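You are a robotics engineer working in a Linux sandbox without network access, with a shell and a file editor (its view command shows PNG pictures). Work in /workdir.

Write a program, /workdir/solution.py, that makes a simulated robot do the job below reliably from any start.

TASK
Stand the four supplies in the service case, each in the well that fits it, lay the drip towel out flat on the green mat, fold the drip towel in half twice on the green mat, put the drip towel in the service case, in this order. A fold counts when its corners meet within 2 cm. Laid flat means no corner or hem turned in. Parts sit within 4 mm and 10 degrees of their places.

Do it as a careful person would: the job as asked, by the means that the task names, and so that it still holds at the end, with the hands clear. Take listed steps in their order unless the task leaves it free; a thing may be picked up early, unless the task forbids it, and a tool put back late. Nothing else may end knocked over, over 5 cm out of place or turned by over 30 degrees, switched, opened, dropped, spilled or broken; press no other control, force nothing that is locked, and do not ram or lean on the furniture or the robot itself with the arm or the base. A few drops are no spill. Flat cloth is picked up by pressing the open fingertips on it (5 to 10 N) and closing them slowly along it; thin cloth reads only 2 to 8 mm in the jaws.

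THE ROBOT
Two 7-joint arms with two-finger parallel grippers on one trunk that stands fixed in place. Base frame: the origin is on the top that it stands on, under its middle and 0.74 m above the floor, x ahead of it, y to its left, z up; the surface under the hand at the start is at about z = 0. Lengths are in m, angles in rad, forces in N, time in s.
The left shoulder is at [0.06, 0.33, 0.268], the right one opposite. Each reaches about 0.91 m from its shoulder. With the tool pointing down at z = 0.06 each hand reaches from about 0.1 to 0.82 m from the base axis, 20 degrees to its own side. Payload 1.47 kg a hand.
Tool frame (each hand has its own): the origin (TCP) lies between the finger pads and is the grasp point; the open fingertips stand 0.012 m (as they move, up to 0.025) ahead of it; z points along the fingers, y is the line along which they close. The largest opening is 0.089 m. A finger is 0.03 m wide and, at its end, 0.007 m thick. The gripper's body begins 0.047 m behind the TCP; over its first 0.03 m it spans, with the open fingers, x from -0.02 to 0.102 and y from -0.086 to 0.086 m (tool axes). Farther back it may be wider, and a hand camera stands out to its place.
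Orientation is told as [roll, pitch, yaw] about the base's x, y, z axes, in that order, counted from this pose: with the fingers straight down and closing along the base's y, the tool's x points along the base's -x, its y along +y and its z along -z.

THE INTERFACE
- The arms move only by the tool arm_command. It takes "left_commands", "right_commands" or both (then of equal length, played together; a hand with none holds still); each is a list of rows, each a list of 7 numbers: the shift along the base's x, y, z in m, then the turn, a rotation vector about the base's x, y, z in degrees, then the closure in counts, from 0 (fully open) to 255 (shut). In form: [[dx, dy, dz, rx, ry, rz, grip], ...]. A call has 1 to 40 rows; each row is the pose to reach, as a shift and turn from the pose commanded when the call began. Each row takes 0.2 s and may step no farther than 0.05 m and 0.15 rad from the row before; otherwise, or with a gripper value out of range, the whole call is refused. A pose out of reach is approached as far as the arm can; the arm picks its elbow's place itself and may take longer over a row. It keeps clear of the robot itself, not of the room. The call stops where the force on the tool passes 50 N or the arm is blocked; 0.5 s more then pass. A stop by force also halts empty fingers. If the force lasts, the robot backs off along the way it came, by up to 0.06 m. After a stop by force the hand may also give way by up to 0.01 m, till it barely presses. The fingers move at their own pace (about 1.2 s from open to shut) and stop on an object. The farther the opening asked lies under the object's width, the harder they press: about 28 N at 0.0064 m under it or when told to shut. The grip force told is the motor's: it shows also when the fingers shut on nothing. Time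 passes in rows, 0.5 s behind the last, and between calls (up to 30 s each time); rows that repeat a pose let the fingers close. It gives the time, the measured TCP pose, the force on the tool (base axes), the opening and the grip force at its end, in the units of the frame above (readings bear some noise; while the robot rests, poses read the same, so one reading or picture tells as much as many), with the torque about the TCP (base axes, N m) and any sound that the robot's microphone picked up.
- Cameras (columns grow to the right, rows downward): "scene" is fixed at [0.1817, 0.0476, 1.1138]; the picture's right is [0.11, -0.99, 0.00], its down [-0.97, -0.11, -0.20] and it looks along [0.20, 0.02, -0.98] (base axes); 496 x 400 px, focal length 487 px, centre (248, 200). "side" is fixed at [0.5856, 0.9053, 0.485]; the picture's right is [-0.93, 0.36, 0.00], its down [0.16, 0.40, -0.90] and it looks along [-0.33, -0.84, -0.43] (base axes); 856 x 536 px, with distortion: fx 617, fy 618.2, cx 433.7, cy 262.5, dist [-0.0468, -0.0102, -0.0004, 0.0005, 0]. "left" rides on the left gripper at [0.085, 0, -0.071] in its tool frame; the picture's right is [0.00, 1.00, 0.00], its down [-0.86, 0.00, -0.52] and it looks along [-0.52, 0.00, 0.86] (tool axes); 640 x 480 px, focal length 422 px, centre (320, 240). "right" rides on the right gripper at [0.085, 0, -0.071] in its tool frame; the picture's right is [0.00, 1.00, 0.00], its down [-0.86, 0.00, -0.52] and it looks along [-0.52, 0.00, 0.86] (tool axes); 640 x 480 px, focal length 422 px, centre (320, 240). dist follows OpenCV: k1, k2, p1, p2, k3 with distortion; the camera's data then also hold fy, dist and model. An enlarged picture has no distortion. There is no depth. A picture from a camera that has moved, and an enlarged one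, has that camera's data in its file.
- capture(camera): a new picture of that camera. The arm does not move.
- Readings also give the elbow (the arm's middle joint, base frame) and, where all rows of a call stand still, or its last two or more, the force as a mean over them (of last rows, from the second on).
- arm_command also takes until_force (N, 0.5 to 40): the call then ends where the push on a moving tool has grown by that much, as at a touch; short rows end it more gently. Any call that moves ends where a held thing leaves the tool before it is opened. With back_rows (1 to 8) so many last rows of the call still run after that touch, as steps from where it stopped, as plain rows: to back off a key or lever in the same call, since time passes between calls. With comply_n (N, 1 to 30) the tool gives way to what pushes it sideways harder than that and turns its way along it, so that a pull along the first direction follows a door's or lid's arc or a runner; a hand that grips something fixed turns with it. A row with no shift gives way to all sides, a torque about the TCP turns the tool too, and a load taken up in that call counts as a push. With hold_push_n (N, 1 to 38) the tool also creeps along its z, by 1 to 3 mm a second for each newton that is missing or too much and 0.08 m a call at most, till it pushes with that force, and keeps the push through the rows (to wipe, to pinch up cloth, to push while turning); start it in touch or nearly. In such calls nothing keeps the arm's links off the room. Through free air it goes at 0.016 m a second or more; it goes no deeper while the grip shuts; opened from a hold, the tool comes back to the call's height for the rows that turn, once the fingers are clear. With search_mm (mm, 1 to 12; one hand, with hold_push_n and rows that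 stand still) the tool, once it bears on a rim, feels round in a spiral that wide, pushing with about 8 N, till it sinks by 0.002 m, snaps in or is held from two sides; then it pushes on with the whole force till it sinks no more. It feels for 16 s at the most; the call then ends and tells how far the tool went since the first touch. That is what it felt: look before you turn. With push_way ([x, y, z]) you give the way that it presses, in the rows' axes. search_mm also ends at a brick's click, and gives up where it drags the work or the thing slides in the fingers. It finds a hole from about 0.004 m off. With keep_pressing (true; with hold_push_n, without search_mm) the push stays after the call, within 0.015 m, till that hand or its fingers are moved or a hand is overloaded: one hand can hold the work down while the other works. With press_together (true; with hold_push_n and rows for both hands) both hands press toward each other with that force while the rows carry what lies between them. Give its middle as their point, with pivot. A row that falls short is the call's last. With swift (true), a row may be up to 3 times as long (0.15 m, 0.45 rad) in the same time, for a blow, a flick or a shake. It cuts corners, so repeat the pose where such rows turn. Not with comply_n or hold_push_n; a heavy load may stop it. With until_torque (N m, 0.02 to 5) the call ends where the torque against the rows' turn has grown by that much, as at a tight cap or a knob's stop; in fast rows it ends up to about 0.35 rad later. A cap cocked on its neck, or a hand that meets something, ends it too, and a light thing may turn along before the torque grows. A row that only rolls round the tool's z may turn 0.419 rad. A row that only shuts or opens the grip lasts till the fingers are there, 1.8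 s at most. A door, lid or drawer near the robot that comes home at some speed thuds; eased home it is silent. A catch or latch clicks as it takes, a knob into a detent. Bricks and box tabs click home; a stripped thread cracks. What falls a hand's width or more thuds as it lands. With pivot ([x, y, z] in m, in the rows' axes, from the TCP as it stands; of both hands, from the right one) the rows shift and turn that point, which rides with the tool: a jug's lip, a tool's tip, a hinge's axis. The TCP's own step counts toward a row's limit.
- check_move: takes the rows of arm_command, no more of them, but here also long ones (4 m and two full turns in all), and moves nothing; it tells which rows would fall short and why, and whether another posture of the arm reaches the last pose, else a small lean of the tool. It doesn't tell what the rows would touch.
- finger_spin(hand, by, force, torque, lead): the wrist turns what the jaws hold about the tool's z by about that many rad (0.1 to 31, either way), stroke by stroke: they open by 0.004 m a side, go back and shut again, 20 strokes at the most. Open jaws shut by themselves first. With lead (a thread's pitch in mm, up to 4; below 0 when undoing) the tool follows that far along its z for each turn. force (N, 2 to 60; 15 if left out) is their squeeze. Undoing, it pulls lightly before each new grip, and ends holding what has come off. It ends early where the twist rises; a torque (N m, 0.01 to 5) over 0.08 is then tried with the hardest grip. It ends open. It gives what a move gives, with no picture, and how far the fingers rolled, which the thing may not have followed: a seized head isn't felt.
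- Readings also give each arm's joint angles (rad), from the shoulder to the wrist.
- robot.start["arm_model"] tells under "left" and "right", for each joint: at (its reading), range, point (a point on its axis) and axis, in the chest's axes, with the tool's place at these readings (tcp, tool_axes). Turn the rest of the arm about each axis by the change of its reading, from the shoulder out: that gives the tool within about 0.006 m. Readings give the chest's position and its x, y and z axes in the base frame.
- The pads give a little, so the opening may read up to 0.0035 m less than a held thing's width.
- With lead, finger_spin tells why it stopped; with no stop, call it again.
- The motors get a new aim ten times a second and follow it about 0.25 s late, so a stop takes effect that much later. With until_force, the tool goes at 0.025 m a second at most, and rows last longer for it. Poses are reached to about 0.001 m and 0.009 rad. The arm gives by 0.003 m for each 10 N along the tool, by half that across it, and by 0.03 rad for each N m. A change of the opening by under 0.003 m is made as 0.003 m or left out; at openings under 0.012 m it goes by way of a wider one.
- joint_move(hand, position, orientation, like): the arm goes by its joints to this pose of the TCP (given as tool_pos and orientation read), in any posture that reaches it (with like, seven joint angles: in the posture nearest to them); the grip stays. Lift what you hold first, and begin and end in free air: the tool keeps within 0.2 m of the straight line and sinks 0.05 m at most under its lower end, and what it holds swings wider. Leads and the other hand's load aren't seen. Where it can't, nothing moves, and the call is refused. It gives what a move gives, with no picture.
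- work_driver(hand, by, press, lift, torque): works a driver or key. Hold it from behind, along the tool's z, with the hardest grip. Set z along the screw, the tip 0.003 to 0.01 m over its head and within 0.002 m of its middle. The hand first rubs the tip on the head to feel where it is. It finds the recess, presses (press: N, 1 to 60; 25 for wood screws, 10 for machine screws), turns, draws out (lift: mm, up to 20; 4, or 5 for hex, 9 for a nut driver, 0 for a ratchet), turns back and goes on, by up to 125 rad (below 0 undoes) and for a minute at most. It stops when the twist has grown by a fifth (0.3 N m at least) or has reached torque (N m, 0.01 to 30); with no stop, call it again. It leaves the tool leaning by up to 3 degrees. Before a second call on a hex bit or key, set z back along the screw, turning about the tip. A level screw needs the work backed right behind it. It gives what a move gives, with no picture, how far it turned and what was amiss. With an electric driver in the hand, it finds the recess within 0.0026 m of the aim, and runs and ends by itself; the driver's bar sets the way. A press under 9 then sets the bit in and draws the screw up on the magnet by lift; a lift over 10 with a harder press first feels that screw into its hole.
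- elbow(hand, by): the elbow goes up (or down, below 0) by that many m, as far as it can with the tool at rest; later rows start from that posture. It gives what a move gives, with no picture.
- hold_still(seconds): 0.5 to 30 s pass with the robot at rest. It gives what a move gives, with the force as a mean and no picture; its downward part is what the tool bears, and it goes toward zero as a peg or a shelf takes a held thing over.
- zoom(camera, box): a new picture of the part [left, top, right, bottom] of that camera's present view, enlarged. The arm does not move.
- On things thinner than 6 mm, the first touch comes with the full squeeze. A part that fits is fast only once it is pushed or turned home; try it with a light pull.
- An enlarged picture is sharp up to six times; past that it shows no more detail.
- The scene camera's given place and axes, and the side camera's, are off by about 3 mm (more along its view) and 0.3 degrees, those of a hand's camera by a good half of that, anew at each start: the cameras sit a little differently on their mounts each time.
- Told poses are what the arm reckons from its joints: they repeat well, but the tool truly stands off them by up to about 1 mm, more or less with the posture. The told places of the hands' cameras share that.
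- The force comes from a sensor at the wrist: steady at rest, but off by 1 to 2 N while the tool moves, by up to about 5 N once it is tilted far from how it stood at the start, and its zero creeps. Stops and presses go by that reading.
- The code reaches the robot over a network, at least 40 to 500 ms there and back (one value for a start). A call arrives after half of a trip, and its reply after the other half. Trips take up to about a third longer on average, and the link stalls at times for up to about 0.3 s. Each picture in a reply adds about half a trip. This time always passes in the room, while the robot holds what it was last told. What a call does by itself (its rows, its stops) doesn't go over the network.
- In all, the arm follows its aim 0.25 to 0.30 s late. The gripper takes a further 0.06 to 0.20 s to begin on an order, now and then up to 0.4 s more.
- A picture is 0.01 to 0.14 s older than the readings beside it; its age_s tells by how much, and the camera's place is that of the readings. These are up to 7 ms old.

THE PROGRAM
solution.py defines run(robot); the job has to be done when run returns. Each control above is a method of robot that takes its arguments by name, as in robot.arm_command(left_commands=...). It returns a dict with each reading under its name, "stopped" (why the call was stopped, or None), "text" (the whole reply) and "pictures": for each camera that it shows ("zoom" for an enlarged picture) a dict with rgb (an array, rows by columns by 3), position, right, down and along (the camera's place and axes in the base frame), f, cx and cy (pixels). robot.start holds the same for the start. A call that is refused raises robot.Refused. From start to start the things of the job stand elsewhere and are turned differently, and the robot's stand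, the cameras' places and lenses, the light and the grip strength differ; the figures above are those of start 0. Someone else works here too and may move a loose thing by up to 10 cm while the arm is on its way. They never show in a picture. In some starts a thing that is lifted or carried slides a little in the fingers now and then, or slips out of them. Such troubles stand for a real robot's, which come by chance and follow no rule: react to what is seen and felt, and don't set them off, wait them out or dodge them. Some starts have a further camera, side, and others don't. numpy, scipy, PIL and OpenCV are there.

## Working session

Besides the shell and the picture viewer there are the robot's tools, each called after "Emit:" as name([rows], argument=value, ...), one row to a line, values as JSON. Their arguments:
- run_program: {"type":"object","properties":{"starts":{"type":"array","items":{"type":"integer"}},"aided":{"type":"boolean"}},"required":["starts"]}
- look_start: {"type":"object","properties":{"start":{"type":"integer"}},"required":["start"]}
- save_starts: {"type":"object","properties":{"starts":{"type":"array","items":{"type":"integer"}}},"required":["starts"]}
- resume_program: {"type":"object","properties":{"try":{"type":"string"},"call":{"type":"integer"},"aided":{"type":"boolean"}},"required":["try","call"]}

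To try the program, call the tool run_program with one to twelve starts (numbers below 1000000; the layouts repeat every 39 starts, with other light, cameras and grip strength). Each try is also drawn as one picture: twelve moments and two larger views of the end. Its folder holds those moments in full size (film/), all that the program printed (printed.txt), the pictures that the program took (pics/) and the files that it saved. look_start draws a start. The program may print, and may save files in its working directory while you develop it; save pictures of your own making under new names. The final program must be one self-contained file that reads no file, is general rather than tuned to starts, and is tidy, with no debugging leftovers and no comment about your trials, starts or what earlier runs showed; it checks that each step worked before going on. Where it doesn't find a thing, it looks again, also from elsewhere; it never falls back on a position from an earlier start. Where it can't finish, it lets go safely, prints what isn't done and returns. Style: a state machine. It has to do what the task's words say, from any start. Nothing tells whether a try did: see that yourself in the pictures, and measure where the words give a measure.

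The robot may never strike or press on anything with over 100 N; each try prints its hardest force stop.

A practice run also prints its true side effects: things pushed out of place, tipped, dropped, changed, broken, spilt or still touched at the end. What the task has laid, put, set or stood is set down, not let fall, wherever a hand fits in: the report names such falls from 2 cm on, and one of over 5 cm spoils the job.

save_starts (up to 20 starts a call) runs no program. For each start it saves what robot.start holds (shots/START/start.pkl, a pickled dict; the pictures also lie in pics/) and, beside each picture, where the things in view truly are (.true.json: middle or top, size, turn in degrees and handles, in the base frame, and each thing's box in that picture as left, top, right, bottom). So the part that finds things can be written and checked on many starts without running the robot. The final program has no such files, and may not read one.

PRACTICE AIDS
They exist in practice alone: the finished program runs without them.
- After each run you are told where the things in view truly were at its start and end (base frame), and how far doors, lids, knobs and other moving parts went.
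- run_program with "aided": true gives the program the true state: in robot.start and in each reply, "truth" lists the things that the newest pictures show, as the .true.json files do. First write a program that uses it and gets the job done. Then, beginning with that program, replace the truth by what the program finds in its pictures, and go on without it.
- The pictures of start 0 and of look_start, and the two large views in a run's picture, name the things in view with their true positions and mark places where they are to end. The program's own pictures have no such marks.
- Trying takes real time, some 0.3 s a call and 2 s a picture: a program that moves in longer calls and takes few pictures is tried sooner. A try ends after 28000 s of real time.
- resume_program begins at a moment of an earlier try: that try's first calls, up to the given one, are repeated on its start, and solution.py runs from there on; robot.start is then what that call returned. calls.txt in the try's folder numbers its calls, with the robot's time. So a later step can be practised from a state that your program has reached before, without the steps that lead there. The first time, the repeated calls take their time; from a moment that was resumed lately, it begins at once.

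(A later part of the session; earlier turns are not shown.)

```bash
cd /workdir; cat src/e_towel.py
```

```text
# ---------------------------------------------------------------- the towel's shape

TOWEL = 0.313                     # side of the towel
SCRAP_TRAY = vec(0.095, 0.103)    # a tray of the towel's colour
CORNER_BERTH = 0.058              # pinches keep this far from the corners, which would stay creased
NARROWEST_HOLD = 0.112            # least distance between the two hands
WIDEST_HOLD = 0.215
WIDEST_SWING = np.radians(125)    # turned farther, the arms would cross
FLIP_COST = 0.15
HEM_INSET = 0.013
HEM_OPENING = 0.044


class Pinch(NamedTuple):
    """Where to take the cloth, the line along which the fingers close, and their opening."""
    point: np.ndarray
    way: np.ndarray
    opening: float
    splay: float = 0.0            # extra lean of the wrist away from the other hand

    def yaws(self):
        return [heading(self.way) + sense * np.pi / 2 for sense in (1, -1)]


class Hold(NamedTuple):
    """Pinches for both hands, and how they swing round to lay the towel, perhaps on its other face."""
    cost: float
    pinches: tuple
    swing: float
    flips: bool
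    one_hem: bool


class Shape:
    """The towel as it lies, with places along its rim and how unlike a bare hem each is."""
    STRIDE = 4

    def __init__(self, outline, relief):
        self.outline, self.relief = outline, relief
        points, stride = outline.points, self.STRIDE
        self.points = ndimage.uniform_filter1d(points, 4 * stride + 1, axis=0, mode="wrap")[::stride]
        chords = np.roll(points, -2 * stride, 0) - np.roll(points, 2 * stride, 0)
        self.inward = np.array([perp(unit(chord)) for chord in chords[::stride]])
        heights = relief(self.points[:, None] + vec(0.008, 0.015, 0.025, 0.035, 0.045)[:, None] * self.inward[:, None])
        excess = np.clip(heights - 0.0032, 0, 0.012) / 0.004
        self.thickness = ndimage.uniform_filter1d(excess @ vec(0.3, 0.3, 0.2, 0.15, 0.05), 3, mode="wrap")
        tips = np.array([corner.point for corner in outline.corners if corner.angle < 2.0] + [vec(9, 9)])
        berth = np.linalg.norm(self.points[:, None] - tips, axis=2).min(1)
        bend = np.abs(outline.bends(0.016))[::stride]
        self.costs = (self.thickness + np.clip((CORNER_BERTH - berth) / 0.012, 0, None) ** 2
                      + 4 * np.clip(bend - 0.2, 0, None) ** 2)

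    def pinch(self, index):
        return Pinch(self.points[index] + HEM_INSET * self.inward[index], self.inward[index], HEM_OPENING)

    def single_pinches(self):
        """Pinches on the rim that lie apart, the best first."""
        chosen = []
        for index in np.argsort(self.costs):
            if all(norm(self.points[index] - self.points[other]) > 0.04 for other in chosen):
                chosen.append(index)
                yield self.pinch(index)

    def holds(self, facing):
        """Unlike pairs of pinches by which to hang the towel and lay it toward `facing`, the best first."""
        count, found, chosen = len(self.points), [], []
        sites = np.flatnonzero(self.costs < 2.5)
        for i, j in itertools.permutations(sites, 2):
            span, steps = norm(self.points[j] - self.points[i]), (j - i) % count
            if not (NARROWEST_HOLD < span < WIDEST_HOLD and steps < count / 2):
                continue
            between = np.arange(i, i + steps) % count
            inward = perp(unit(self.points[j] - self.points[i]))
            bow = np.abs((self.points[between] - self.points[i]) @ inward).max()
            cost = self.costs[i] + self.costs[j] + self.thickness[between].mean() + 10 * max(0, 0.195 - span)
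            cost += np.clip((bow - 0.012) / 0.015, 0, 1.5)
            for flips in (False, True):
                swing = wrap(facing - heading(inward) + flips * np.pi)
                if abs(swing) < WIDEST_SWING:
                    found.append((cost + 0.15 * swing ** 2 + FLIP_COST * flips, i, j, swing, flips, bow < 0.02))
        for cost, i, j, swing, flips, one_hem in sorted(found):
            key = np.r_[self.points[i], self.points[j], flips]
            if all(np.abs(key - other).max() > 0.028 for other in chosen):
                chosen.append(key)
                yield Hold(cost, (self.pinch(i), self.pinch(j)), swing, flips, one_hem)

    def middle_pinch(self, across, sense, inset, opening):
        """A pinch midway along one of the two sides that run along `across`.

        What the side lacks of the towel's length is taken to lie in its bumps.
        """
        centre, outward = self.outline.box.centre, sense * perp(across)
        a, b = ((self.outline.points - centre) @ np.array([across, outward]).T).T
        side = np.median(b[(b > 0) & (np.abs(a) < 0.025)])
        band = np.abs(b - side + 0.028) < 0.014
        low, high = np.median(a[band & (a < 0)]), np.median(a[band & (a > 0)])
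        line = centre + np.linspace(low + 0.008, high - 0.008, 60)[:, None] * across + (side - 0.028) * outward
        heights = self.relief(line)
        bumps = np.clip(heights - np.median(heights) - 0.001, 0, 0.012).reshape(2, -1) ** 2
        share = (bumps[1].sum() - bumps[0].sum()) / (bumps.sum() + 2e-5)
        lack = TOWEL - (high - low)
        middle = (low + high) / 2 + (share * lack / 2 if 0 < lack < 0.04 else 0.0)
        dbg('middle', round(high - low, 4), round(share, 2))
        return Pinch(centre + middle * across + (side - inset) * outward, across, opening)


# ---------------------------------------------------------------- handling the towel

PINCH_FORCE = 7.0
HOVER = 0.13
TOUCH = 0.031                     # tool height at which half-open fingertips are just off the table
TWO_LAYERS = 0.0032                # a loop of doubled cloth reads more than this in the jaws
LIFTED = 0.075
LAID = 0.046                      # tool height at which held cloth is let go
SLACK = 0.003                     # each hand comes this much nearer, as taut cloth pulls out of the grip
NEAREST_LAY = 0.24                # least x at which the hands lay cloth down
PAST_EDGE = 0.27                  # this far ahead of the mat's middle, cloth hangs clear of the table


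class Stage(NamedTuple):
    """A waypoint of held cloth: the hold's middle, the share of its swing done, the wrists' lean."""
    middle: np.ndarray
    height: float
    share: float = 1.0
    lean: np.ndarray = vec(0, 0)


def tips(point, height, yaw, lean):
    """The tool pose whose fingertips are over the point."""
    return tool(at(point + 0.02 * lean, height), yaw, lean)


def hoist(middle, target, top, lean=vec(0, 0)):
    """Stages that lift the cloth and swing it round on the way to hang over `target`."""
    return [Stage(middle, 0.19, 0.0)] + [
        Stage(middle + share * (target - middle), min(top, 0.19 + 0.45 * share), share, share * lean)
        for share in np.linspace(0.2, 1, 5)]


def draw_down(start, end, depth, height):
    """Stages that draw cloth hanging `depth` deep from over `start` down to `end` at this height."""
    return [Stage(start + 0.65 * (end - start), height + 0.2 * depth),
            Stage(start + 0.93 * (end - start), height + 0.01), Stage(end, height)]


def handiest(options, enough=7.0):
    """Of options that each begin with a plan, the first that is cheap enough, or else the cheapest."""
    tried = []
    for option in options:
        tried.append(option)
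        if option[0].cost < enough:
            break
    return min(tried, key=lambda option: option[0].cost)


TWEAK = None


class TowelWork:
    """Looks at the towel and handles it."""

    def __init__(self, body):
        self.body = body
        self.mat = None
        self.scrap_tray = None

    def watch(self, centre):
        """The hands step aside and look at the table round `centre`."""
        body = self.body
        for hand in sorted(HANDS, key=lambda h: -SIDE[h] * (body.pose(h).p[1] - centre[1])):
            side = SIDE[hand]
            eyes = [vec(0.4, centre[1] + side * out, 0.5) for out in (0.18, 0.28, 0.38, 0.48, 0.1)]
            body.go_to(hand, [camera_pose(eye, at(centre, 0) + vec(0, side * 0.03, 0), vec(0, -side))
                              for eye in eyes])
        if min(body.opening(hand) for hand in HANDS) < 0.085:
            body.grip(HANDS, 0)
        return [body.picture(hand) for hand in HANDS]

    def step_aside(self, hand):
        side, place = SIDE[hand], vec(0.42, SIDE[hand] * 0.52, 0.36)
        if norm(self.body.pose(hand).p - place) > 0.01:
            self.body.go_to(hand, [tool(place, side * yaw, vec(-0.3, side * 0.3)) for yaw in (1.6, 2.4)])

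    def align_cameras(self):
        """Looks at the mat from several sides with each hand, to learn just how the cameras sit."""
        body = self.body
        centre = find_mat([View(body.readings["pictures"]["scene"])]).centre
        looks = {hand: [view] for hand, view in zip(HANDS, self.watch(centre))}
        for hand, side in SIDE.items():
            self.step_aside(OTHER[hand])
            for eye, aim, tops in (((0.06, 0.03, 0.44), (0.0, -0.03), ((0, 1), (0.5, 1), (1, 0.5))),
                                   ((0.03, 0.02, 0.27), (0.03, 0.02), ((-1, 0), (-1, -0.5), (-1, 0.5)))):
                mirror = vec(1, side, 1)
                body.go_to(hand, [camera_pose(at(centre, 0) + mirror * eye, at(centre + mirror[:2] * aim, 0),
                                              mirror[:2] * top) for top in tops])
                looks[hand].append(body.picture(hand))
        body.mounts, self.mat = calibrate(looks, find_mat([looks[hand][0] for hand in HANDS]))

    def outline(self, views):
        patch, seen = colour_map(views, yellow, 0.003)
        cells = map_points(0)[..., :2]
        patch &= self.mat.local(cells)[..., 0] < self.mat.size[0] / 2 + 0.035
        patch = ndimage.binary_fill_holes(patch)
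        score, tray = find_box(patch, SCRAP_TRAY)
        if score > 0.68 and self.mat.beyond(tray.centre) > 0.03:
            self.scrap_tray = tray
            self.body.obstacles["scrap tray"] = tray.wall_balls(0.025)
        if self.scrap_tray:
            patch &= self.scrap_tray.beyond(cells) > 0.01
        patch = patch.astype(np.uint8)
        core = largest_blob(cv2.morphologyEx(patch, cv2.MORPH_OPEN, disc(0.01)))
        if core.sum() * MAP_CELL ** 2 < 0.012:
            raise Setback("the towel is not in view")
        blob = largest_blob(patch & cv2.dilate(core, disc(0.022)))
        dbg('survey', views)
        return Outline(blob), seen[cv2.dilate(blob, disc(0.005)) > 0].all()

    def find_towel(self, centre):
        for _ in range(3):
            views = self.watch(centre)
            outline, whole = self.outline(views)
            if whole:
                break
            centre = outline.centre
        return Shape(outline, Relief(views, self.mat, outline.points))

    def carry_paths(self, pinches, stages, swing):
        """For each hand, the ways to come down on its pinch, carry it through the stages, and leave."""
        middle = np.mean([pinch.point for pinch in pinches.values()], axis=0)
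        choices = {hand: [] for hand in pinches}
        for hand, pinch in pinches.items():
            span, elbow_room = norm(pinch.point - middle), self.body.arms[hand].elbow_room
            splay = pinch.splay + (np.clip(6 * (0.1 - span), 0, 0.26) if span else 0.0)
            narrow = splay > 0.1
            for ease, yaw in itertools.product((0.5, 1.0), pinch.yaws()):
                lean = splay * unit(pinch.point - middle) + (not narrow) * ease * elbow_room(pinch.point)
                most = 0.28 + pinch.splay
                lean = np.clip(lean @ perp(pinch.way), -most, most) * perp(pinch.way)
                path = [tips(pinch.point, z, yaw, lean) for z in (HOVER, TOUCH + 0.015 * norm(lean), LIFTED)]
                for stage in stages:
                    out = along(heading(pinch.point - middle) + stage.share * swing)
                    point = stage.middle + max(span - SLACK, 0) * out
                    room = ease * elbow_room(point)
                    room = 2 * (room @ perp(out)) * perp(out) if narrow else room
                    path.append(tips(point, stage.height, yaw + stage.share * swing, stage.lean + splay * out + room))
                choices[hand].append(path + [path[-1].at_height(HOVER)])
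        return choices

    def lay_stages(self, middle, depth, end, slant=0.0, lean=0.59, height=LAID):
        """Stages that hang the towel past the table's edge and draw it in, till the hold is at `end`.

        Its hem thus slides up over the edge, and no corner lands on its tip and tucks under.
        """
        end = max(end[0], NEAREST_LAY - self.mat.centre[0]), end[1]
        far = self.mat.place(PAST_EDGE, end[1] + np.tan(slant) * (PAST_EDGE - end[0]))
        top, lean = depth + 0.045, -lean * along(self.mat.angle)
        return (hoist(middle, far, top, lean) + [Stage(far, top - 0.075, 1, lean)]
                + draw_down(far, self.mat.place(*end), depth, height))

    def plan_lay(self, pinches, swing, depth, end, slant=0.0, height=LAID, tweak=None):
        stages = self.lay_stages((pinches[0].point + pinches[1].point) / 2, depth, end, slant, height=height)
        stages = tweak(stages) if tweak else stages
        leftward = perp(along(self.mat.angle - swing))
        pinches = dict(zip(HANDS, sorted(pinches, key=lambda pinch: -pinch.point @ leftward)))
        return self.body.plan(self.carry_paths(pinches, stages, wrap(swing + slant))), pinches

    def pinch_up(self, plan, pinches):
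        """Presses the fingertips on the cloth, closes them, and lifts it a little."""
        body, grip = self.body, closure(max(pinch.opening for pinch in pinches.values()))
        body.grips.update(dict.fromkeys(pinches, grip))
        body.move(plan.leg(1, 2, pinches), 0.025)
        body.grip(pinches, *[grip] * 4, SHUT, SHUT, hold_push_n=PINCH_FORCE)
        body.haul(plan.leg(2, 3, pinches), 0.025)
        dbg('pinched', list(pinches))
        self.check_hold(pinches)

    def check_hold(self, hands):
        if min(self.body.opening(hand) for hand in hands) < 0.0007:
            raise Setback("the towel is not in the fingers")

    def bring(self, plan):
        """Takes the pinched cloth through the air and draws it down."""
        self.body.haul(plan.leg(2, -5))
        dbg('hung', list(plan.paths))
        self.body.haul(plan.leg(-5, -1), 0.03)

    def let_go(self, plan):
        dbg('letgo', list(plan.paths))
        self.body.grip(plan.paths, closure(0.03))
        self.body.run(plan.leg(-1, None), 0.025)

    def carry(self, plan, pinches):
        self.body.enter(plan)
        dbg('entered', plan)
        self.pinch_up(plan, pinches)
        self.bring(plan)
        self.let_go(plan)

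    def draw_out(self, shape):
        """Hangs the towel from one hand and draws it onto the mat, so that a corner trails behind."""
        for pinch, hand in itertools.product(itertools.islice(shape.single_pinches(), 5), HANDS[::-1]):
            if SIDE[hand] * pinch.point[1] < -0.2:
                continue
            self.step_aside(OTHER[hand])
            paths = []
            for slant, left in ((0.42, -0.1), (0.2, -0.04), (-0.42, 0.03), (0.2, -0.12)):
                stages = self.lay_stages(pinch.point, 0.35, (-0.13, left), slant, 0.75)
                swing = wrap(self.mat.angle + slant - heading(pinch.way))
                paths += self.carry_paths({hand: pinch}, stages, swing)[hand]
            plan = self.body.plan({hand: paths}, bias=0.25)
            if plan is not NO_PLAN:
                dbg('act draw', [pinch])
                return self.carry(plan, {hand: pinch})
        raise Setback("neither hand reaches the towel")

    def spread(self, shape, worst):
        """Hangs the towel from both hands and lays it on the mat; returns the hold, if one is good enough."""
        for hold in itertools.islice(shape.holds(self.mat.angle), 10):
            if hold.cost > worst:
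                break
            middle = (hold.pinches[0].point + hold.pinches[1].point) / 2
            left = -0.02 + 0.6 * (middle - shape.outline.centre) @ perp(along(self.mat.angle - hold.swing))
            ends = [((-0.115, np.clip(left, -0.06, 0.02)), 0.0)] if hold.one_hem else [((-0.11, -0.08), 0.35), ((-0.1, -0.01), 0.0)]
            splays = (0.0, 0.2) if norm(middle - hold.pinches[0].point) > 0.075 else (0.0,)
            plan, pinches = handiest(
                self.plan_lay([pinch._replace(splay=splay) for pinch in hold.pinches], hold.swing, TOWEL, *end,
                              tweak=TWEAK if hold.flips else None) for splay in splays for end in ends)
            dbg('spread plan', round(hold.cost, 2), 'FT'[int(hold.one_hem)] + 'nf'[hold.flips], round(np.degrees(hold.swing)), round(plan.cost, 1))
            if plan is not NO_PLAN:
                dbg('act spread', pinches.values())
                self.flips = hold.flips
                self.carry(plan, pinches)
                self.flips = False
                return hold
        return None

    def fold_once(self, shape):
        """Lifts the flat towel by its middle line and lays it doubled, the fold toward the robot."""
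        angle = shape.outline.box.angle
        pinches = [shape.middle_pinch(along(angle), sense, 0.022, 0.034) for sense in (1, -1)]
        plan, pinches = handiest(self.plan_lay(pinches, self.mat.angle - angle, TOWEL / 2, (-0.06, left), height=0.035)
                                 for left in (-0.02, 0.01, -0.045))
        dbg('act fold', pinches.values())
        self.carry(plan, pinches)

    def fold_again(self, shape):
        """Lifts the doubled towel by its middle line and lays it down in four layers.

        The hand on the first fold raises a ridge in both layers; the other hand closes on that ridge.
        """
        body, angle = self.body, shape.outline.box.angle
        near = shape.middle_pinch(perp(along(angle)), 1, 0.02, 0.034)
        far = shape.middle_pinch(perp(along(angle)), -1, 0.02, 0.05)
        swing = self.mat.angle - angle
        plan, pinches = handiest(
            self.plan_lay([near, far._replace(splay=splay)], swing + sense * np.pi / 2, TOWEL / 2, (-0.02, left))
            for left in (0.0, 0.06, -0.06) for splay in (0.17, 0.0) for sense in (1, -1))
        dbg('act fold2', pinches.values())
        first, second = sorted(HANDS, key=lambda hand: pinches[hand].point[0])
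        body.enter(plan)
        self.pinch_up(plan, {first: pinches[first]})
        for lift, opening, press in ((0.0, 0.05, {}), (0.025, 0.05, {}), (0.0, 0.044, {"hold_push_n": 4.0})):
            if lift:
                body.haul({first: [body.pose(first).raised(lift)]}, 0.025)
            body.grip([second], closure(opening))
            body.run(plan.leg(1, 2, [second]), 0.025)
            dbg('ridge', [second])
            body.grip([second], *[closure(opening)] * 3 * len(press), SHUT, **press)
            dbg('pinched', [second])
            if body.opening(second) > TWO_LAYERS:
                break
        else:
            raise Setback("the fingers did not catch both layers")
        self.check_hold(HANDS)
        self.bring(plan)
        self.let_go(plan)

    def stow(self, shape, tray):
        """Takes the folded towel by its last fold and draws it in over a wall of the compartment."""
        body, inward = self.body, along(shape.outline.box.angle)
        pinch = Pinch(shape.middle_pinch(perp(inward), 1, 0.032, 0.0).point, inward, 0.046)
        paths = []
        for way in (along(tray.angle), -along(tray.angle)):
            outside = tray.centre - 0.135 * way
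            stages = hoist(pinch.point, outside, 0.21) + [Stage(outside, 0.17)]
            stages += draw_down(outside, tray.centre + 0.058 * way, TOWEL / 2, 0.04)
            paths += self.carry_paths({"left": pinch}, stages, wrap(heading(-way) - heading(inward)))["left"]
        aside = at(-inward * pinch.opening / 2, 0)
        self.step_aside("right")
        body.obstacles.pop("case", None)
        plan = body.plan({"left": [[pose.shifted(aside) for pose in path[:2]] + path[2:] for path in paths]})
        dbg('act stow', [pinch])
        body.enter(plan)
        body.grips["left"] = closure(pinch.opening)
        body.move(plan.leg(1, 2), 0.025)
        # The hand follows the closing fingers, so the one on the cloth pins all layers in place.
        openings = [pinch.opening] * 4 + list(np.linspace(pinch.opening, 0.014, 7)) + [0.0] * 3
        rows = [body.pose("left").shifted(at(inward * (pinch.opening - opening) / 2, 0)) for opening in openings]
        body.command({"left": rows[:1] + rows}, [closure(opening) for opening in openings], hold_push_n=PINCH_FORCE)
        body.haul(plan.leg(2, 3), 0.025)
        dbg('pinched', ['left'])
        self.check_hold(["left"])
        self.bring(plan)
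        self.let_go(plan)
```

```bash
cd /workdir; cat dev/harness.py dev/exp17.py mk.sh dev/sum.sh
```

```text
# ================= dev harness
import re, os, json, time, traceback, pickle
np.set_printoptions(precision=3,suppress=True,linewidth=200)
def log(*a):
    with open('log.txt','a') as f: print(*a,file=f)
def jd(o): return o.tolist() if hasattr(o,'tolist') else str(o)
class Spy:
    def __init__(s,robot):
        s.r=robot; s.start=robot.start; s.Refused=robot.Refused; s.n=0; s.k=0; s.truth=robot.start.get('truth'); s.last=robot.start; s.tag='pic'; s.t0=time.time()
    def __getattr__(s,name):
        f=getattr(s.r,name)
        def call(**kw):
            s.k+=1
            try: r=f(**kw)
            except s.Refused as e:
                log(f'  #{s.k} {name} REFUSED',str(e)[:300]); raise
            if r.get('truth') is not None and r.get('pictures'): s.truth=r['truth']
            if 'left_tool_pos' in r:
                s.last=r
                hs=[h for h in HANDS if h+'_commands' in kw or kw.get('hand')==h] or HANDS
                extra=[l[:160] for l in r['text'].split('\n') if l and not l.startswith(('left_','right_','chest','time','stopped','left joints','right joints'))]
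                opt={k:v for k,v in kw.items() if k not in('left_commands','right_commands','hand','position','orientation','like')}
                nr=len(kw.get(hs[0]+'_commands',[]))
                dq=f" dq={np.abs(np.array(kw['like'])-r[hs[0]+'_joint angles']).max():.2f}" if 'like' in kw else ''
                log(f"  #{s.k} [{r['time_s']:.1f}/{time.time()-s.t0:.0f}] {name[:5]}{nr or ''} {opt or ''}{dq}",*[f"| {h[0]} {np.array(r[h+'_tool_pos'])} {np.round(r[h+'_orientation'],2)} F={np.round(r[h+'_wrist_force'],1)} w={r[h+'_width']} g={r[h+'_grip_force']} q={np.round(r[h+'_joint angles'],1)}" for h in hs],('STOP '+r['stopped'][:120]) if r['stopped'] else '',extra or '')
            for c,pic in (r.get('pictures') or {}).items():
                s.n+=1; nm=f'x{s.n:03d}_{s.tag}_{kw.get("camera",c)[0]}'+('z' if c=='zoom' else '')
                cv2.imwrite(nm+'.png',pic['rgb'][...,::-1])
                json.dump({k:v for k,v in pic.items() if k!='rgb'}|{'truth':r.get('truth'),'read':{k:v for k,v in s.last.items() if k.startswith(('left_','right_','time'))}},open(nm+'.json','w'),default=jd)
                log(f'  #{s.k} {nm}')
            return r
        return call
    def T(s,name):
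        c=[t for t in (s.truth or []) if t['name']==name]
        return c[0] if c else None
    def snap(s,tag,cam):
        old=s.tag; s.tag=tag
        try: s.capture(camera=cam)
        except Exception as e: pass
        s.tag=old
SPY=None; SNAPS={}
LAST={'n':0}
def dbg(tag,*a):
    if tag=='survey': LAST['survey']=a[0]; return
    if tag=='entered':
        b=LAST['w'].body; P=a[0].paths
        if len(P)<2: return
        try:
            r=SPY.r.check_move(**{h+'_commands':[(p.p-b.pose(h).p).tolist()+np.degrees(rotvec_between(b.pose(h).R,p.R)).tolist()+[200] for p in P[h][1:]] for h in P}); SPY.k+=1
            log('  check',{k:(v if k!='text' else v[:400]) for k,v in r.items() if not k.startswith(('left_','right_','chest'))})
        except Exception as e: log('  check failed',str(e)[:300])
        return
    if tag.startswith('act'):
        LAST['n']+=1; log(tag,[np.round(p.point,3).tolist() for p in a[0]])
        try: draw_outline(LAST['survey'],LAST['w'].outline(LAST['survey'])[0],f"o{LAST['n']:02d}{tag[4:]}.png",a[0],LAST['w'].mat)
        except Exception as e: log('draw failed',e)
        return
    if tag in('letgo','hung') : log(tag,[SPY.last[h+'_width'] for h in a[0]])
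    else: log(tag,*a)
    for cam in SNAPS.get(tag,()):
        for c in (a[0] if cam=='hands' else [cam]): SPY.snap(tag.replace(' ',''),c)
def draw_outline(survey,o,name,pinches=(),mat=None):
    P=map_points(0.003); acc=np.zeros(MAP_SHAPE+(3,),np.float32); w=np.zeros(MAP_SHAPE,np.float32)
    for v in survey:
        k=v.sees(P); acc+=v.sample(v.rgb,P)*k[...,None]; w+=k
    im=np.ascontiguousarray((acc/np.maximum(w,1)[...,None]).astype(np.uint8)[...,::-1])
    px=lambda p:tuple(int(round(x)) for x in ((np.array(p)[:2]-MAP_CORNER)/MAP_CELL)[::-1])
    if o is not None:
        for p in o.points[::2]: cv2.circle(im,px(p),0,(0,0,0),1)
        for c in o.corners:
            for wy,l in zip(c.ways,c.lengths): cv2.line(im,px(c.point),px(c.point+wy*min(l,0.2)),(255,255,255) if abs(c.angle-np.pi/2)<0.4 else (255,0,255),1)
    for p in pinches or ():
        cv2.line(im,px(p.point-0.022*p.way),px(p.point+0.022*p.way),(0,0,255),3)
    t=SPY.T('drip towel') if SPY else None
    for c in (t or {}).get('own_corners',[]): cv2.circle(im,px(c),4,(255,0,0),2)
    cy=px(vec(0,(mat.centre[1] if mat else 0)-0.1))[0]
    im=im[60:450,max(cy-270,0):cy+250][::-1,::-1].copy()
    if t: cv2.putText(im,f"{t.get('lies_open')}",(5,380),0,0.8,(0,0,255),2)
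    cv2.imwrite(name,im)
def run(robot):
    global SPY
    SPY=Spy(robot); S=int(re.search(r'start(\d+)',os.getcwd()).group(1))
    if 'arm_model' not in SPY.start:
        st=robot.hold_still(seconds=0.5); st['arm_model']=pickle.load(open(f'/workdir/shots/{S}/start.pkl','rb'))['arm_model']; SPY.start=st
    try: experiment(SPY,S)
    except Exception: log(traceback.format_exc())
    log('END')

def corners(tag):
    t=SPY.T('drip towel')
    if not t: return log(tag,'none')
    C=np.array(t['own_corners']); log(tag,t['lies_open'],'top',t['top_z'],'z',[int(round(z*1000)) for z in C[:,2]],'d',[int(round(1000*norm((C[i]-C[j])[:2]))) for i,j in ((0,1),(1,2),(2,3),(3,0),(0,2),(1,3))],(C[:,:2]*1000).astype(int).tolist())
    return t
def true0(S,name):
    import glob
    return [t for f in sorted(glob.glob(f'/workdir/shots/{S%39}/pics/000_*.true.json'))[::-1] for t in json.load(open(f))['things'] if t['name']==name]
def true_case(S):
    t=[t for t in true0(S,'service case') if 'centre' in t][0]
    return Square(np.array(t['centre'][:2]),np.radians(t['yaw']),vec(.204,.256))
def true_tray(S):
    c=true_case(S)
    return Square(c.place(0,0.024),c.angle,vec(.196,.199))
def recover(b):
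    low=[h for h in HANDS if b.opening(h)>0.0007 and b.opening(h)<0.02]
    if low and max(b.pose(h).p[2] for h in low)>0.08:
        b.move({h:[Pose(vec(min(b.pose(h).p[0],0.5),*b.pose(h).p[1:]),b.pose(h).R),Pose(vec(min(b.pose(h).p[0],0.42),b.pose(h).p[1],0.06),b.pose(h).R)] for h in HANDS if b.opening(h)<0.02})
    b.grip(HANDS,closure(0.03)); b.move({h:[b.pose(h).at_height(max(0.14,b.pose(h).p[2]))] for h in HANDS})
def true_mid(tag):
    t=SPY.T('drip towel'); C=np.array(t['own_corners'])[:,:2]; log(tag,'mids',[np.round((C[i]+C[i-1])/2,4).tolist() for i in range(4)])
def finish(spy,S,b,w,o,stage=0):
    spy.tag='fold'
    if stage<1:
        true_mid('flat'); w.fold_once(o); o=w.find_towel(w.mat.centre); corners('fold1')
    if stage<2:
        spy.tag='fold2'; w.fold_again(o); spy.tag='fold'; o=w.find_towel(w.mat.centre); corners('fold2')
def variant(w,V):
    global TWEAK
    b=w.body; w.flips=False; old=w.let_go; oldbring=w.bring
    if V in(0,2): TWEAK=lambda st:st[:-2]+[s._replace(lean=vec(0.45,0)) for s in st[-2:]]
    def let_go(plan):
        if not(w.flips and V in(1,2)): return old(plan)
        b.grip(plan.paths,closure(0.034)); P={h:b.pose(h) for h in HANDS}; z=0.031+(0.004 if V==2 else 0)
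        b.move({h:[P[h].at_height(z),P[h].at_height(z).shifted(vec(-0.055,0,0)),P[h].at_height(0.13).shifted(vec(-0.03,0,0))] for h in HANDS},0.015)
    def bring(plan):
        if SPY.tag!='fold2': return oldbring(plan)
        def sn(t): SPY.snap('s'+t,'side' if 'side' in SPY.start['pictures'] else 'scene'); corners('  st '+t)
        sn('a'); b.haul(plan.leg(2,-5)); sn('b'); b.haul(plan.leg(-5,-4),0.03); sn('c'); b.haul(plan.leg(-4,-3),0.03); sn('d'); b.haul(plan.leg(-3,-1),0.03); sn('e')
    w.let_go=let_go; w.bring=bring
def experiment(spy,S):
    b=Body(spy); w=TowelWork(b); LAST['w']=w; spy.tag='cal'; b.obstacles['case']=true_case(S).wall_balls(0.03)
    w.align_cameras(); log('mat',w.mat,true0(S,'green mat')[0]['top'])
    spy.tag='watch'; V=ORDER.index(S)%3 if S in ORDER else 0; variant(w,V); log('variant',V)
    c=w.mat.place(0,-0.25); flat=False; last=None; draws=0
    for i in range(9):
        try:
            o=w.find_towel(c); c=w.mat.place(0,-0.03); t=corners(f'towel{i}'); log('area',round(o.outline.area,4),o.outline.box.size)
            C=np.array(t['own_corners']); D=[norm((C[k]-C[k-1])[:2]) for k in range(4)]
            if t['lies_open']>=0.95 and last=='spread' and min(D)>0.298: flat=True; break
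            if i==8: dbg('act end',[]); break
            last=None
            if i and w.spread(o,3.4+draws*0.9+10*max(0,o.outline.area/TOWEL**2-0.6)): last='spread'; draws=0
            else: draws+=1; w.draw_out(o); last='draw'
        except Setback as e:
            log('SETBACK',e); recover(b); last='setback'; w.flips=False
    if flat: finish(spy,S,b,w,o)
ORDER=[0,1,2,3,4,5,6,7,8,20,13,26]
#!/bin/bash
# mk.sh EXP : dev build;  mk.sh : final build
cd /workdir
if [ -n "$1" ]; then cat src/[a-z]_*.py dev/harness.py dev/$1.py > solution.py
else cat src/[a-z]_*.py | grep -v '^\s*dbg(' > solution.py; fi
cat src/[a-z]_*.py dev/harness.py > dev/core.py
python3 -m py_compile solution.py && wc -l solution.py
#!/bin/bash
for d in $(ls -d /workdir/runs/$1_start* | sort -t t -k3 -n); do echo -n "== ${d##*start} $(grep '^variant' $d/log.txt): "; grep -E "^(towel|spread plan|act|SETBACK|fold|stowed|Trace|.*Error|.*Setback:)" $d/log.txt | awk '/^towel/{printf "%s ",$2; next} /^spread plan/{printf "[%s %s %s %s] ",$3,$4,$5,$6; next} /^act/{printf "%s; ",$2; next} /^(fold|stowed)/{s=$0; sub(/.* d /,"",s); sub(/\] \[\[.*/,"]",s); printf "%s ",s; next} {printf "<%s> ",substr($0,1,70)}'; echo; done
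```

```bash
cd /workdir; for s in 0 1 2 3 4 5 6 7 8 13 20 26; do echo "== $s"; grep -E "^(fold1|fold2|  st |middle|act fold2|letgo|hung|flat mids)" runs/025_start$s/log.txt | awk '/^flat mids/{f=1} f' | cut -c1-200 | sed -n '6,30p'; done
```

```text
== 0
fold1 0.49 top 0.023 z [4, 3, 1, 1] d [314, 4, 315, 4, 317, 312] [[452, -166], [446, 148], [448, 151], [449, -164]]
middle 0.31 -0.97
middle 0.3147 -0.27
act fold2 [[0.432, -0.008], [0.318, -0.01]]
== 1
fold1 0.51 top 0.01 z [1, 10, 3, 1] d [3, 315, 4, 311, 312, 314] [[449, -53], [448, -50], [446, -365], [442, -364]]
middle 0.3135 0.11
middle 0.3153 -0.35
act fold2 [[0.312, -0.204], [0.428, -0.206]]
  st a 0.4 top 0.057 z [1, 10, 3, 1] d [2, 250, 3, 248, 248, 250] [[442, -85], [442, -83], [435, -333], [432, -333]]
  st b 0.08 top 0.203 z [56, 66, 52, 52] d [11, 25, 10, 5, 15, 15] [[666, -267], [677, -268], [653, -260], [663, -263]]
  st c 0.07 top 0.127 z [-19, -9, -22, -23] d [12, 27, 11, 4, 15, 16] [[667, -266], [679, -268], [653, -262], [664, -263]]
  st d 0.19 top 0.079 z [4, 13, 1, 2] d [0, 9, 9, 2, 9, 2] [[552, -272], [552, -272], [544, -275], [552, -270]]
  st e 0.21 top 0.047 z [3, 13, 1, 2] d [1, 10, 10, 3, 9, 2] [[454, -278], [455, -277], [445, -279], [454, -275]]
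letgo [0.0036, 0.0044]
fold2 0.26 top 0.016 z [3, 13, 1, 2] d [2, 10, 9, 2, 8, 2] [[460, -276], [462, -275], [452, -278], [460, -274]]
== 2
fold1 0.5 top 0.012 z [2, 4, 6, 1] d [4, 314, 4, 316, 318, 312] [[451, 104], [449, 100], [449, -214], [446, -212]]
middle 0.315 0.52
middle 0.3165 -0.03
act fold2 [[0.433, -0.057], [0.316, -0.056]]
  st a 0.41 top 0.06 z [1, 5, 5, 1] d [4, 250, 3, 252, 254, 248] [[440, 69], [439, 65], [439, -185], [437, -183]]
  st b 0.08 top 0.205 z [54, 62, 71, 57] d [36, 94, 24, 37, 61, 70] [[641, 45], [610, 26], [702, 45], [678, 42]]
  st c 0.08 top 0.131 z [-22, -14, -4, -19] d [29, 82, 24, 32, 55, 58] [[647, 43], [621, 31], [702, 44], [679, 38]]
  st d 0.2 top 0.081 z [1, 1, 5, 2] d [17, 20, 8, 7, 4, 22] [[551, 53], [534, 53], [554, 55], [555, 47]]
  st e 0.22 top 0.05 z [1, 1, 5, 1] d [16, 20, 8, 7, 4, 21] [[470, 43], [454, 44], [474, 45], [474, 37]]
letgo [0.0043, 0.0041]
fold2 0.26 top 0.021 z [2, 1, 6, 2] d [16, 19, 9, 8, 4, 22] [[471, 42], [455, 44], [474, 45], [476, 36]]
== 3
fold1 0.51 top 0.011 z [2, 3, 1, 1] d [314, 4, 315, 3, 318, 311] [[448, 102], [447, -212], [448, -216], [447, 99]]
middle 0.3119 0.48
middle 0.3157 0.51
act fold2 [[0.43, -0.056], [0.315, -0.057]]
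  st a 0.4 top 0.06 z [3, 3, 1, 1] d [249, 5, 252, 2, 254, 247] [[434, 71], [439, -178], [440, -183], [434, 69]]
  st b 0.08 top 0.208 z [62, 73, 60, 56] d [26, 19, 15, 3, 17, 23] [[666, 33], [692, 32], [678, 45], [669, 33]]
  st c 0.08 top 0.132 z [-12, -1, -15, -19] d [25, 17, 16, 3, 18, 22] [[671, 29], [696, 29], [684, 41], [674, 29]]
  st d 0.19 top 0.084 z [2, 5, 1, 2] d [12, 8, 6, 11, 17, 4] [[531, 59], [541, 53], [548, 56], [542, 57]]
  st e 0.22 top 0.052 z [2, 5, 1, 1] d [12, 7, 6, 11, 17, 3] [[448, 56], [458, 50], [465, 52], [459, 53]]
letgo [0.0044, 0.004]
fold2 0.26 top 0.016 z [3, 4, 1, 2] d [13, 6, 6, 11, 17, 3] [[450, 56], [461, 50], [467, 52], [461, 53]]
== 4
fold1 0.51 top 0.022 z [3, 3, 3, 1] d [19, 313, 4, 314, 318, 309] [[440, -171], [422, -165], [449, 147], [447, 143]]
middle 0.315 -0.99
middle 0.3179 -0.12
act fold2 [[0.427, -0.011], [0.311, -0.009]]
  st a 0.39 top 0.061 z [2, 3, 3, 1] d [18, 249, 5, 251, 255, 245] [[432, -137], [415, -130], [436, 118], [433, 114]]
  st b 0.07 top 0.21 z [60, 77, 59, 59] d [4, 15, 3, 9, 13, 12] [[681, 92], [684, 89], [669, 88], [672, 89]]
  st c 0.07 top 0.135 z [-16, 2, -18, -16] d [5, 19, 7, 9, 17, 13] [[681, 93], [685, 90], [666, 86], [672, 90]]
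  st d 0.19 top 0.085 z [8, 12, 1, 2] d [18, 9, 10, 8, 17, 10] [[553, 104], [535, 102], [538, 111], [545, 104]]
  st e 0.21 top 0.054 z [7, 10, 1, 2] d [17, 9, 11, 7, 17, 10] [[467, 103], [450, 101], [452, 110], [460, 103]]
letgo [0.0044, 0.0039]
fold2 0.26 top 0.028 z [2, 8, 1, 2] d [18, 9, 10, 8, 17, 10] [[469, 103], [451, 102], [454, 110], [461, 103]]
== 5
fold1 0.52 top 0.014 z [2, 1, 1, 5] d [314, 7, 315, 7, 321, 308] [[444, 207], [453, -107], [454, -114], [448, 201]]
middle 0.3145 0.6
middle 0.321 0.47
act fold2 [[0.437, 0.046], [0.318, 0.047]]
  st a 0.4 top 0.061 z [2, 1, 2, 4] d [254, 4, 251, 8, 258, 247] [[428, 176], [440, -78], [441, -82], [432, 169]]
  st b 0.09 top 0.205 z [40, 67, 75, 58] d [34, 6, 45, 9, 38, 42] [[639, 127], [665, 149], [664, 155], [631, 124]]
  st c 0.09 top 0.13 z [-36, -8, 0, -17] d [32, 5, 43, 9, 35, 40] [[644, 124], [666, 147], [665, 152], [635, 121]]
  st d 0.2 top 0.081 z [1, 1, 1, 1] d [23, 5, 14, 24, 27, 10] [[567, 134], [550, 149], [549, 154], [544, 141]]
  st e 0.23 top 0.05 z [1, 1, 1, 1] d [21, 5, 14, 22, 25, 9] [[479, 136], [463, 149], [462, 154], [458, 141]]
letgo [0.0048, 0.0036]
fold2 0.27 top 0.021 z [1, 1, 1, 1] d [21, 5, 14, 22, 25, 10] [[481, 135], [466, 149], [464, 154], [460, 141]]
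== 6
fold1 0.5 top 0.009 z [2, 1, 1, 3] d [4, 317, 5, 316, 321, 312] [[451, -164], [450, -160], [448, 157], [447, 152]]
middle 0.3121 0.06
middle 0.3147 0.94
act fold2 [[0.433, -0.005], [0.317, -0.005]]
  st a 0.4 top 0.059 z [2, 1, 1, 3] d [3, 253, 5, 250, 255, 248] [[442, -132], [440, -130], [438, 123], [436, 118]]
  st b 0.09 top 0.207 z [59, 53, 56, 67] d [4, 16, 5, 18, 15, 18] [[658, 83], [655, 81], [652, 97], [647, 97]]
  st c 0.08 top 0.131 z [-17, -23, -20, -10] d [5, 15, 5, 14, 12, 16] [[659, 85], [656, 81], [654, 96], [649, 95]]
  st d 0.2 top 0.082 z [1, 1, 1, 1] d [9, 13, 17, 23, 6, 27] [[551, 108], [553, 99], [545, 109], [528, 109]]
  st e 0.22 top 0.051 z [1, 1, 1, 1] d [9, 14, 17, 24, 7, 27] [[471, 102], [472, 93], [464, 104], [447, 103]]
letgo [0.0048, 0.0039]
fold2 0.26 top 0.019 z [1, 1, 1, 1] d [9, 14, 16, 24, 8, 27] [[473, 101], [473, 92], [465, 103], [449, 104]]
== 7
fold1 0.5 top 0.029 z [1, 1, 4, 3] d [7, 309, 38, 314, 305, 318] [[449, 201], [443, 205], [472, -103], [435, -113]]
middle 0.3116 -0.75
middle 0.3099 -0.01
act fold2 [[0.439, 0.05], [0.321, 0.042]]
  st a 0.42 top 0.059 z [1, 1, 5, 3] d [6, 270, 36, 274, 268, 276] [[427, 181], [421, 183], [447, -86], [412, -93]]
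  st b 0.09 top 0.2 z [59, -5, -10, 44] d [94, 14, 75, 13, 86, 82] [[661, 131], [628, 43], [641, 47], [653, 121]]
  st c 0.1 top 0.126 z [-16, -82, -84, -30] d [90, 14, 74, 12, 85, 78] [[656, 130], [644, 41], [657, 45], [652, 119]]
  st d 0.26 top 0.072 z [4, 1, 5, 1] d [125, 5, 94, 31, 125, 94] [[539, 152], [618, 55], [622, 58], [560, 129]]
  st e 0.28 top 0.042 z [2, 1, 5, 1] d [128, 5, 94, 33, 127, 94] [[458, 147], [529, 41], [533, 44], [479, 121]]
letgo [0.0109, 0.0039]
fold2 0.31 top 0.04 z [3, 1, 6, 1] d [127, 5, 94, 33, 127, 94] [[459, 147], [529, 41], [533, 44], [479, 121]]
== 8
fold1 0.5 top 0.019 z [2, 3, 1, 1] d [313, 6, 317, 4, 319, 311] [[449, -166], [451, 147], [451, 153], [446, -164]]
middle 0.3105 -0.94
middle 0.3169 -0.3
act fold2 [[0.433, -0.005], [0.318, -0.005]]
  st a 0.41 top 0.057 z [2, 3, 1, 1] d [248, 6, 253, 3, 254, 247] [[447, -132], [440, 116], [440, 122], [444, -131]]
  st b 0.1 top 0.208 z [71, 69, 59, 65] d [36, 16, 23, 1, 22, 36] [[684, 96], [648, 98], [663, 104], [684, 95]]
  st c 0.09 top 0.131 z [-4, -12, -19, -10] d [56, 20, 44, 1, 43, 57] [[682, 100], [628, 86], [639, 103], [683, 99]]
  st d 0.2 top 0.082 z [2, 1, 1, 2] d [22, 18, 2, 6, 8, 18] [[542, 110], [542, 88], [548, 105], [546, 106]]
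  st e 0.21 top 0.051 z [2, 1, 1, 2] d [21, 17, 2, 6, 8, 17] [[462, 106], [458, 85], [467, 100], [465, 101]]
letgo [0.0043, 0.0036]
fold2 0.27 top 0.018 z [2, 1, 1, 2] d [22, 18, 2, 6, 8, 18] [[463, 106], [458, 85], [468, 100], [466, 101]]
== 13
fold1 0.5 top 0.008 z [1, 1, 2, 3] d [316, 7, 317, 6, 323, 310] [[446, -269], [449, 47], [451, 54], [446, -263]]
middle 0.3104 0.88
middle 0.3196 0.94
act fold2 [[0.433, -0.106], [0.316, -0.105]]
  st a 0.39 top 0.059 z [1, 1, 2, 3] d [250, 5, 249, 4, 253, 246] [[436, -231], [430, 19], [434, 22], [435, -227]]
  st b 0.08 top 0.204 z [48, 49, 54, 64] d [7, 27, 55, 22, 34, 29] [[659, -21], [653, -18], [631, -2], [680, -28]]
  st c 0.08 top 0.129 z [-28, -27, -22, -12] d [4, 30, 61, 28, 33, 32] [[655, -21], [651, -22], [626, -6], [681, -32]]
  st d 0.19 top 0.078 z [4, 2, 1, 5] d [4, 16, 9, 9, 16, 7] [[556, -14], [553, -17], [543, -5], [547, -13]]
  st e 0.22 top 0.047 z [4, 2, 1, 6] d [5, 16, 10, 8, 16, 6] [[475, -21], [471, -24], [462, -11], [467, -20]]
letgo [0.0039, 0.0021]
fold2 0.25 top 0.032 z [3, 2, 2, 5] d [5, 14, 9, 7, 15, 6] [[478, -20], [474, -23], [466, -11], [471, -18]]
== 20
fold1 0.5 top 0.01 z [1, 3, 3, 1] d [5, 315, 4, 317, 320, 312] [[398, 208], [396, 203], [401, -112], [399, -109]]
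middle 0.3142 0.78
middle 0.3195 0.03
act fold2 [[0.382, 0.047], [0.267, 0.046]]
== 26
fold1 0.5 top 0.015 z [1, 3, 8, 1] d [5, 313, 2, 316, 318, 311] [[450, -46], [449, -51], [447, -364], [446, -362]]
middle 0.3106 0.24
middle 0.3148 -0.06
act fold2 [[0.317, -0.203], [0.431, -0.205]]
```

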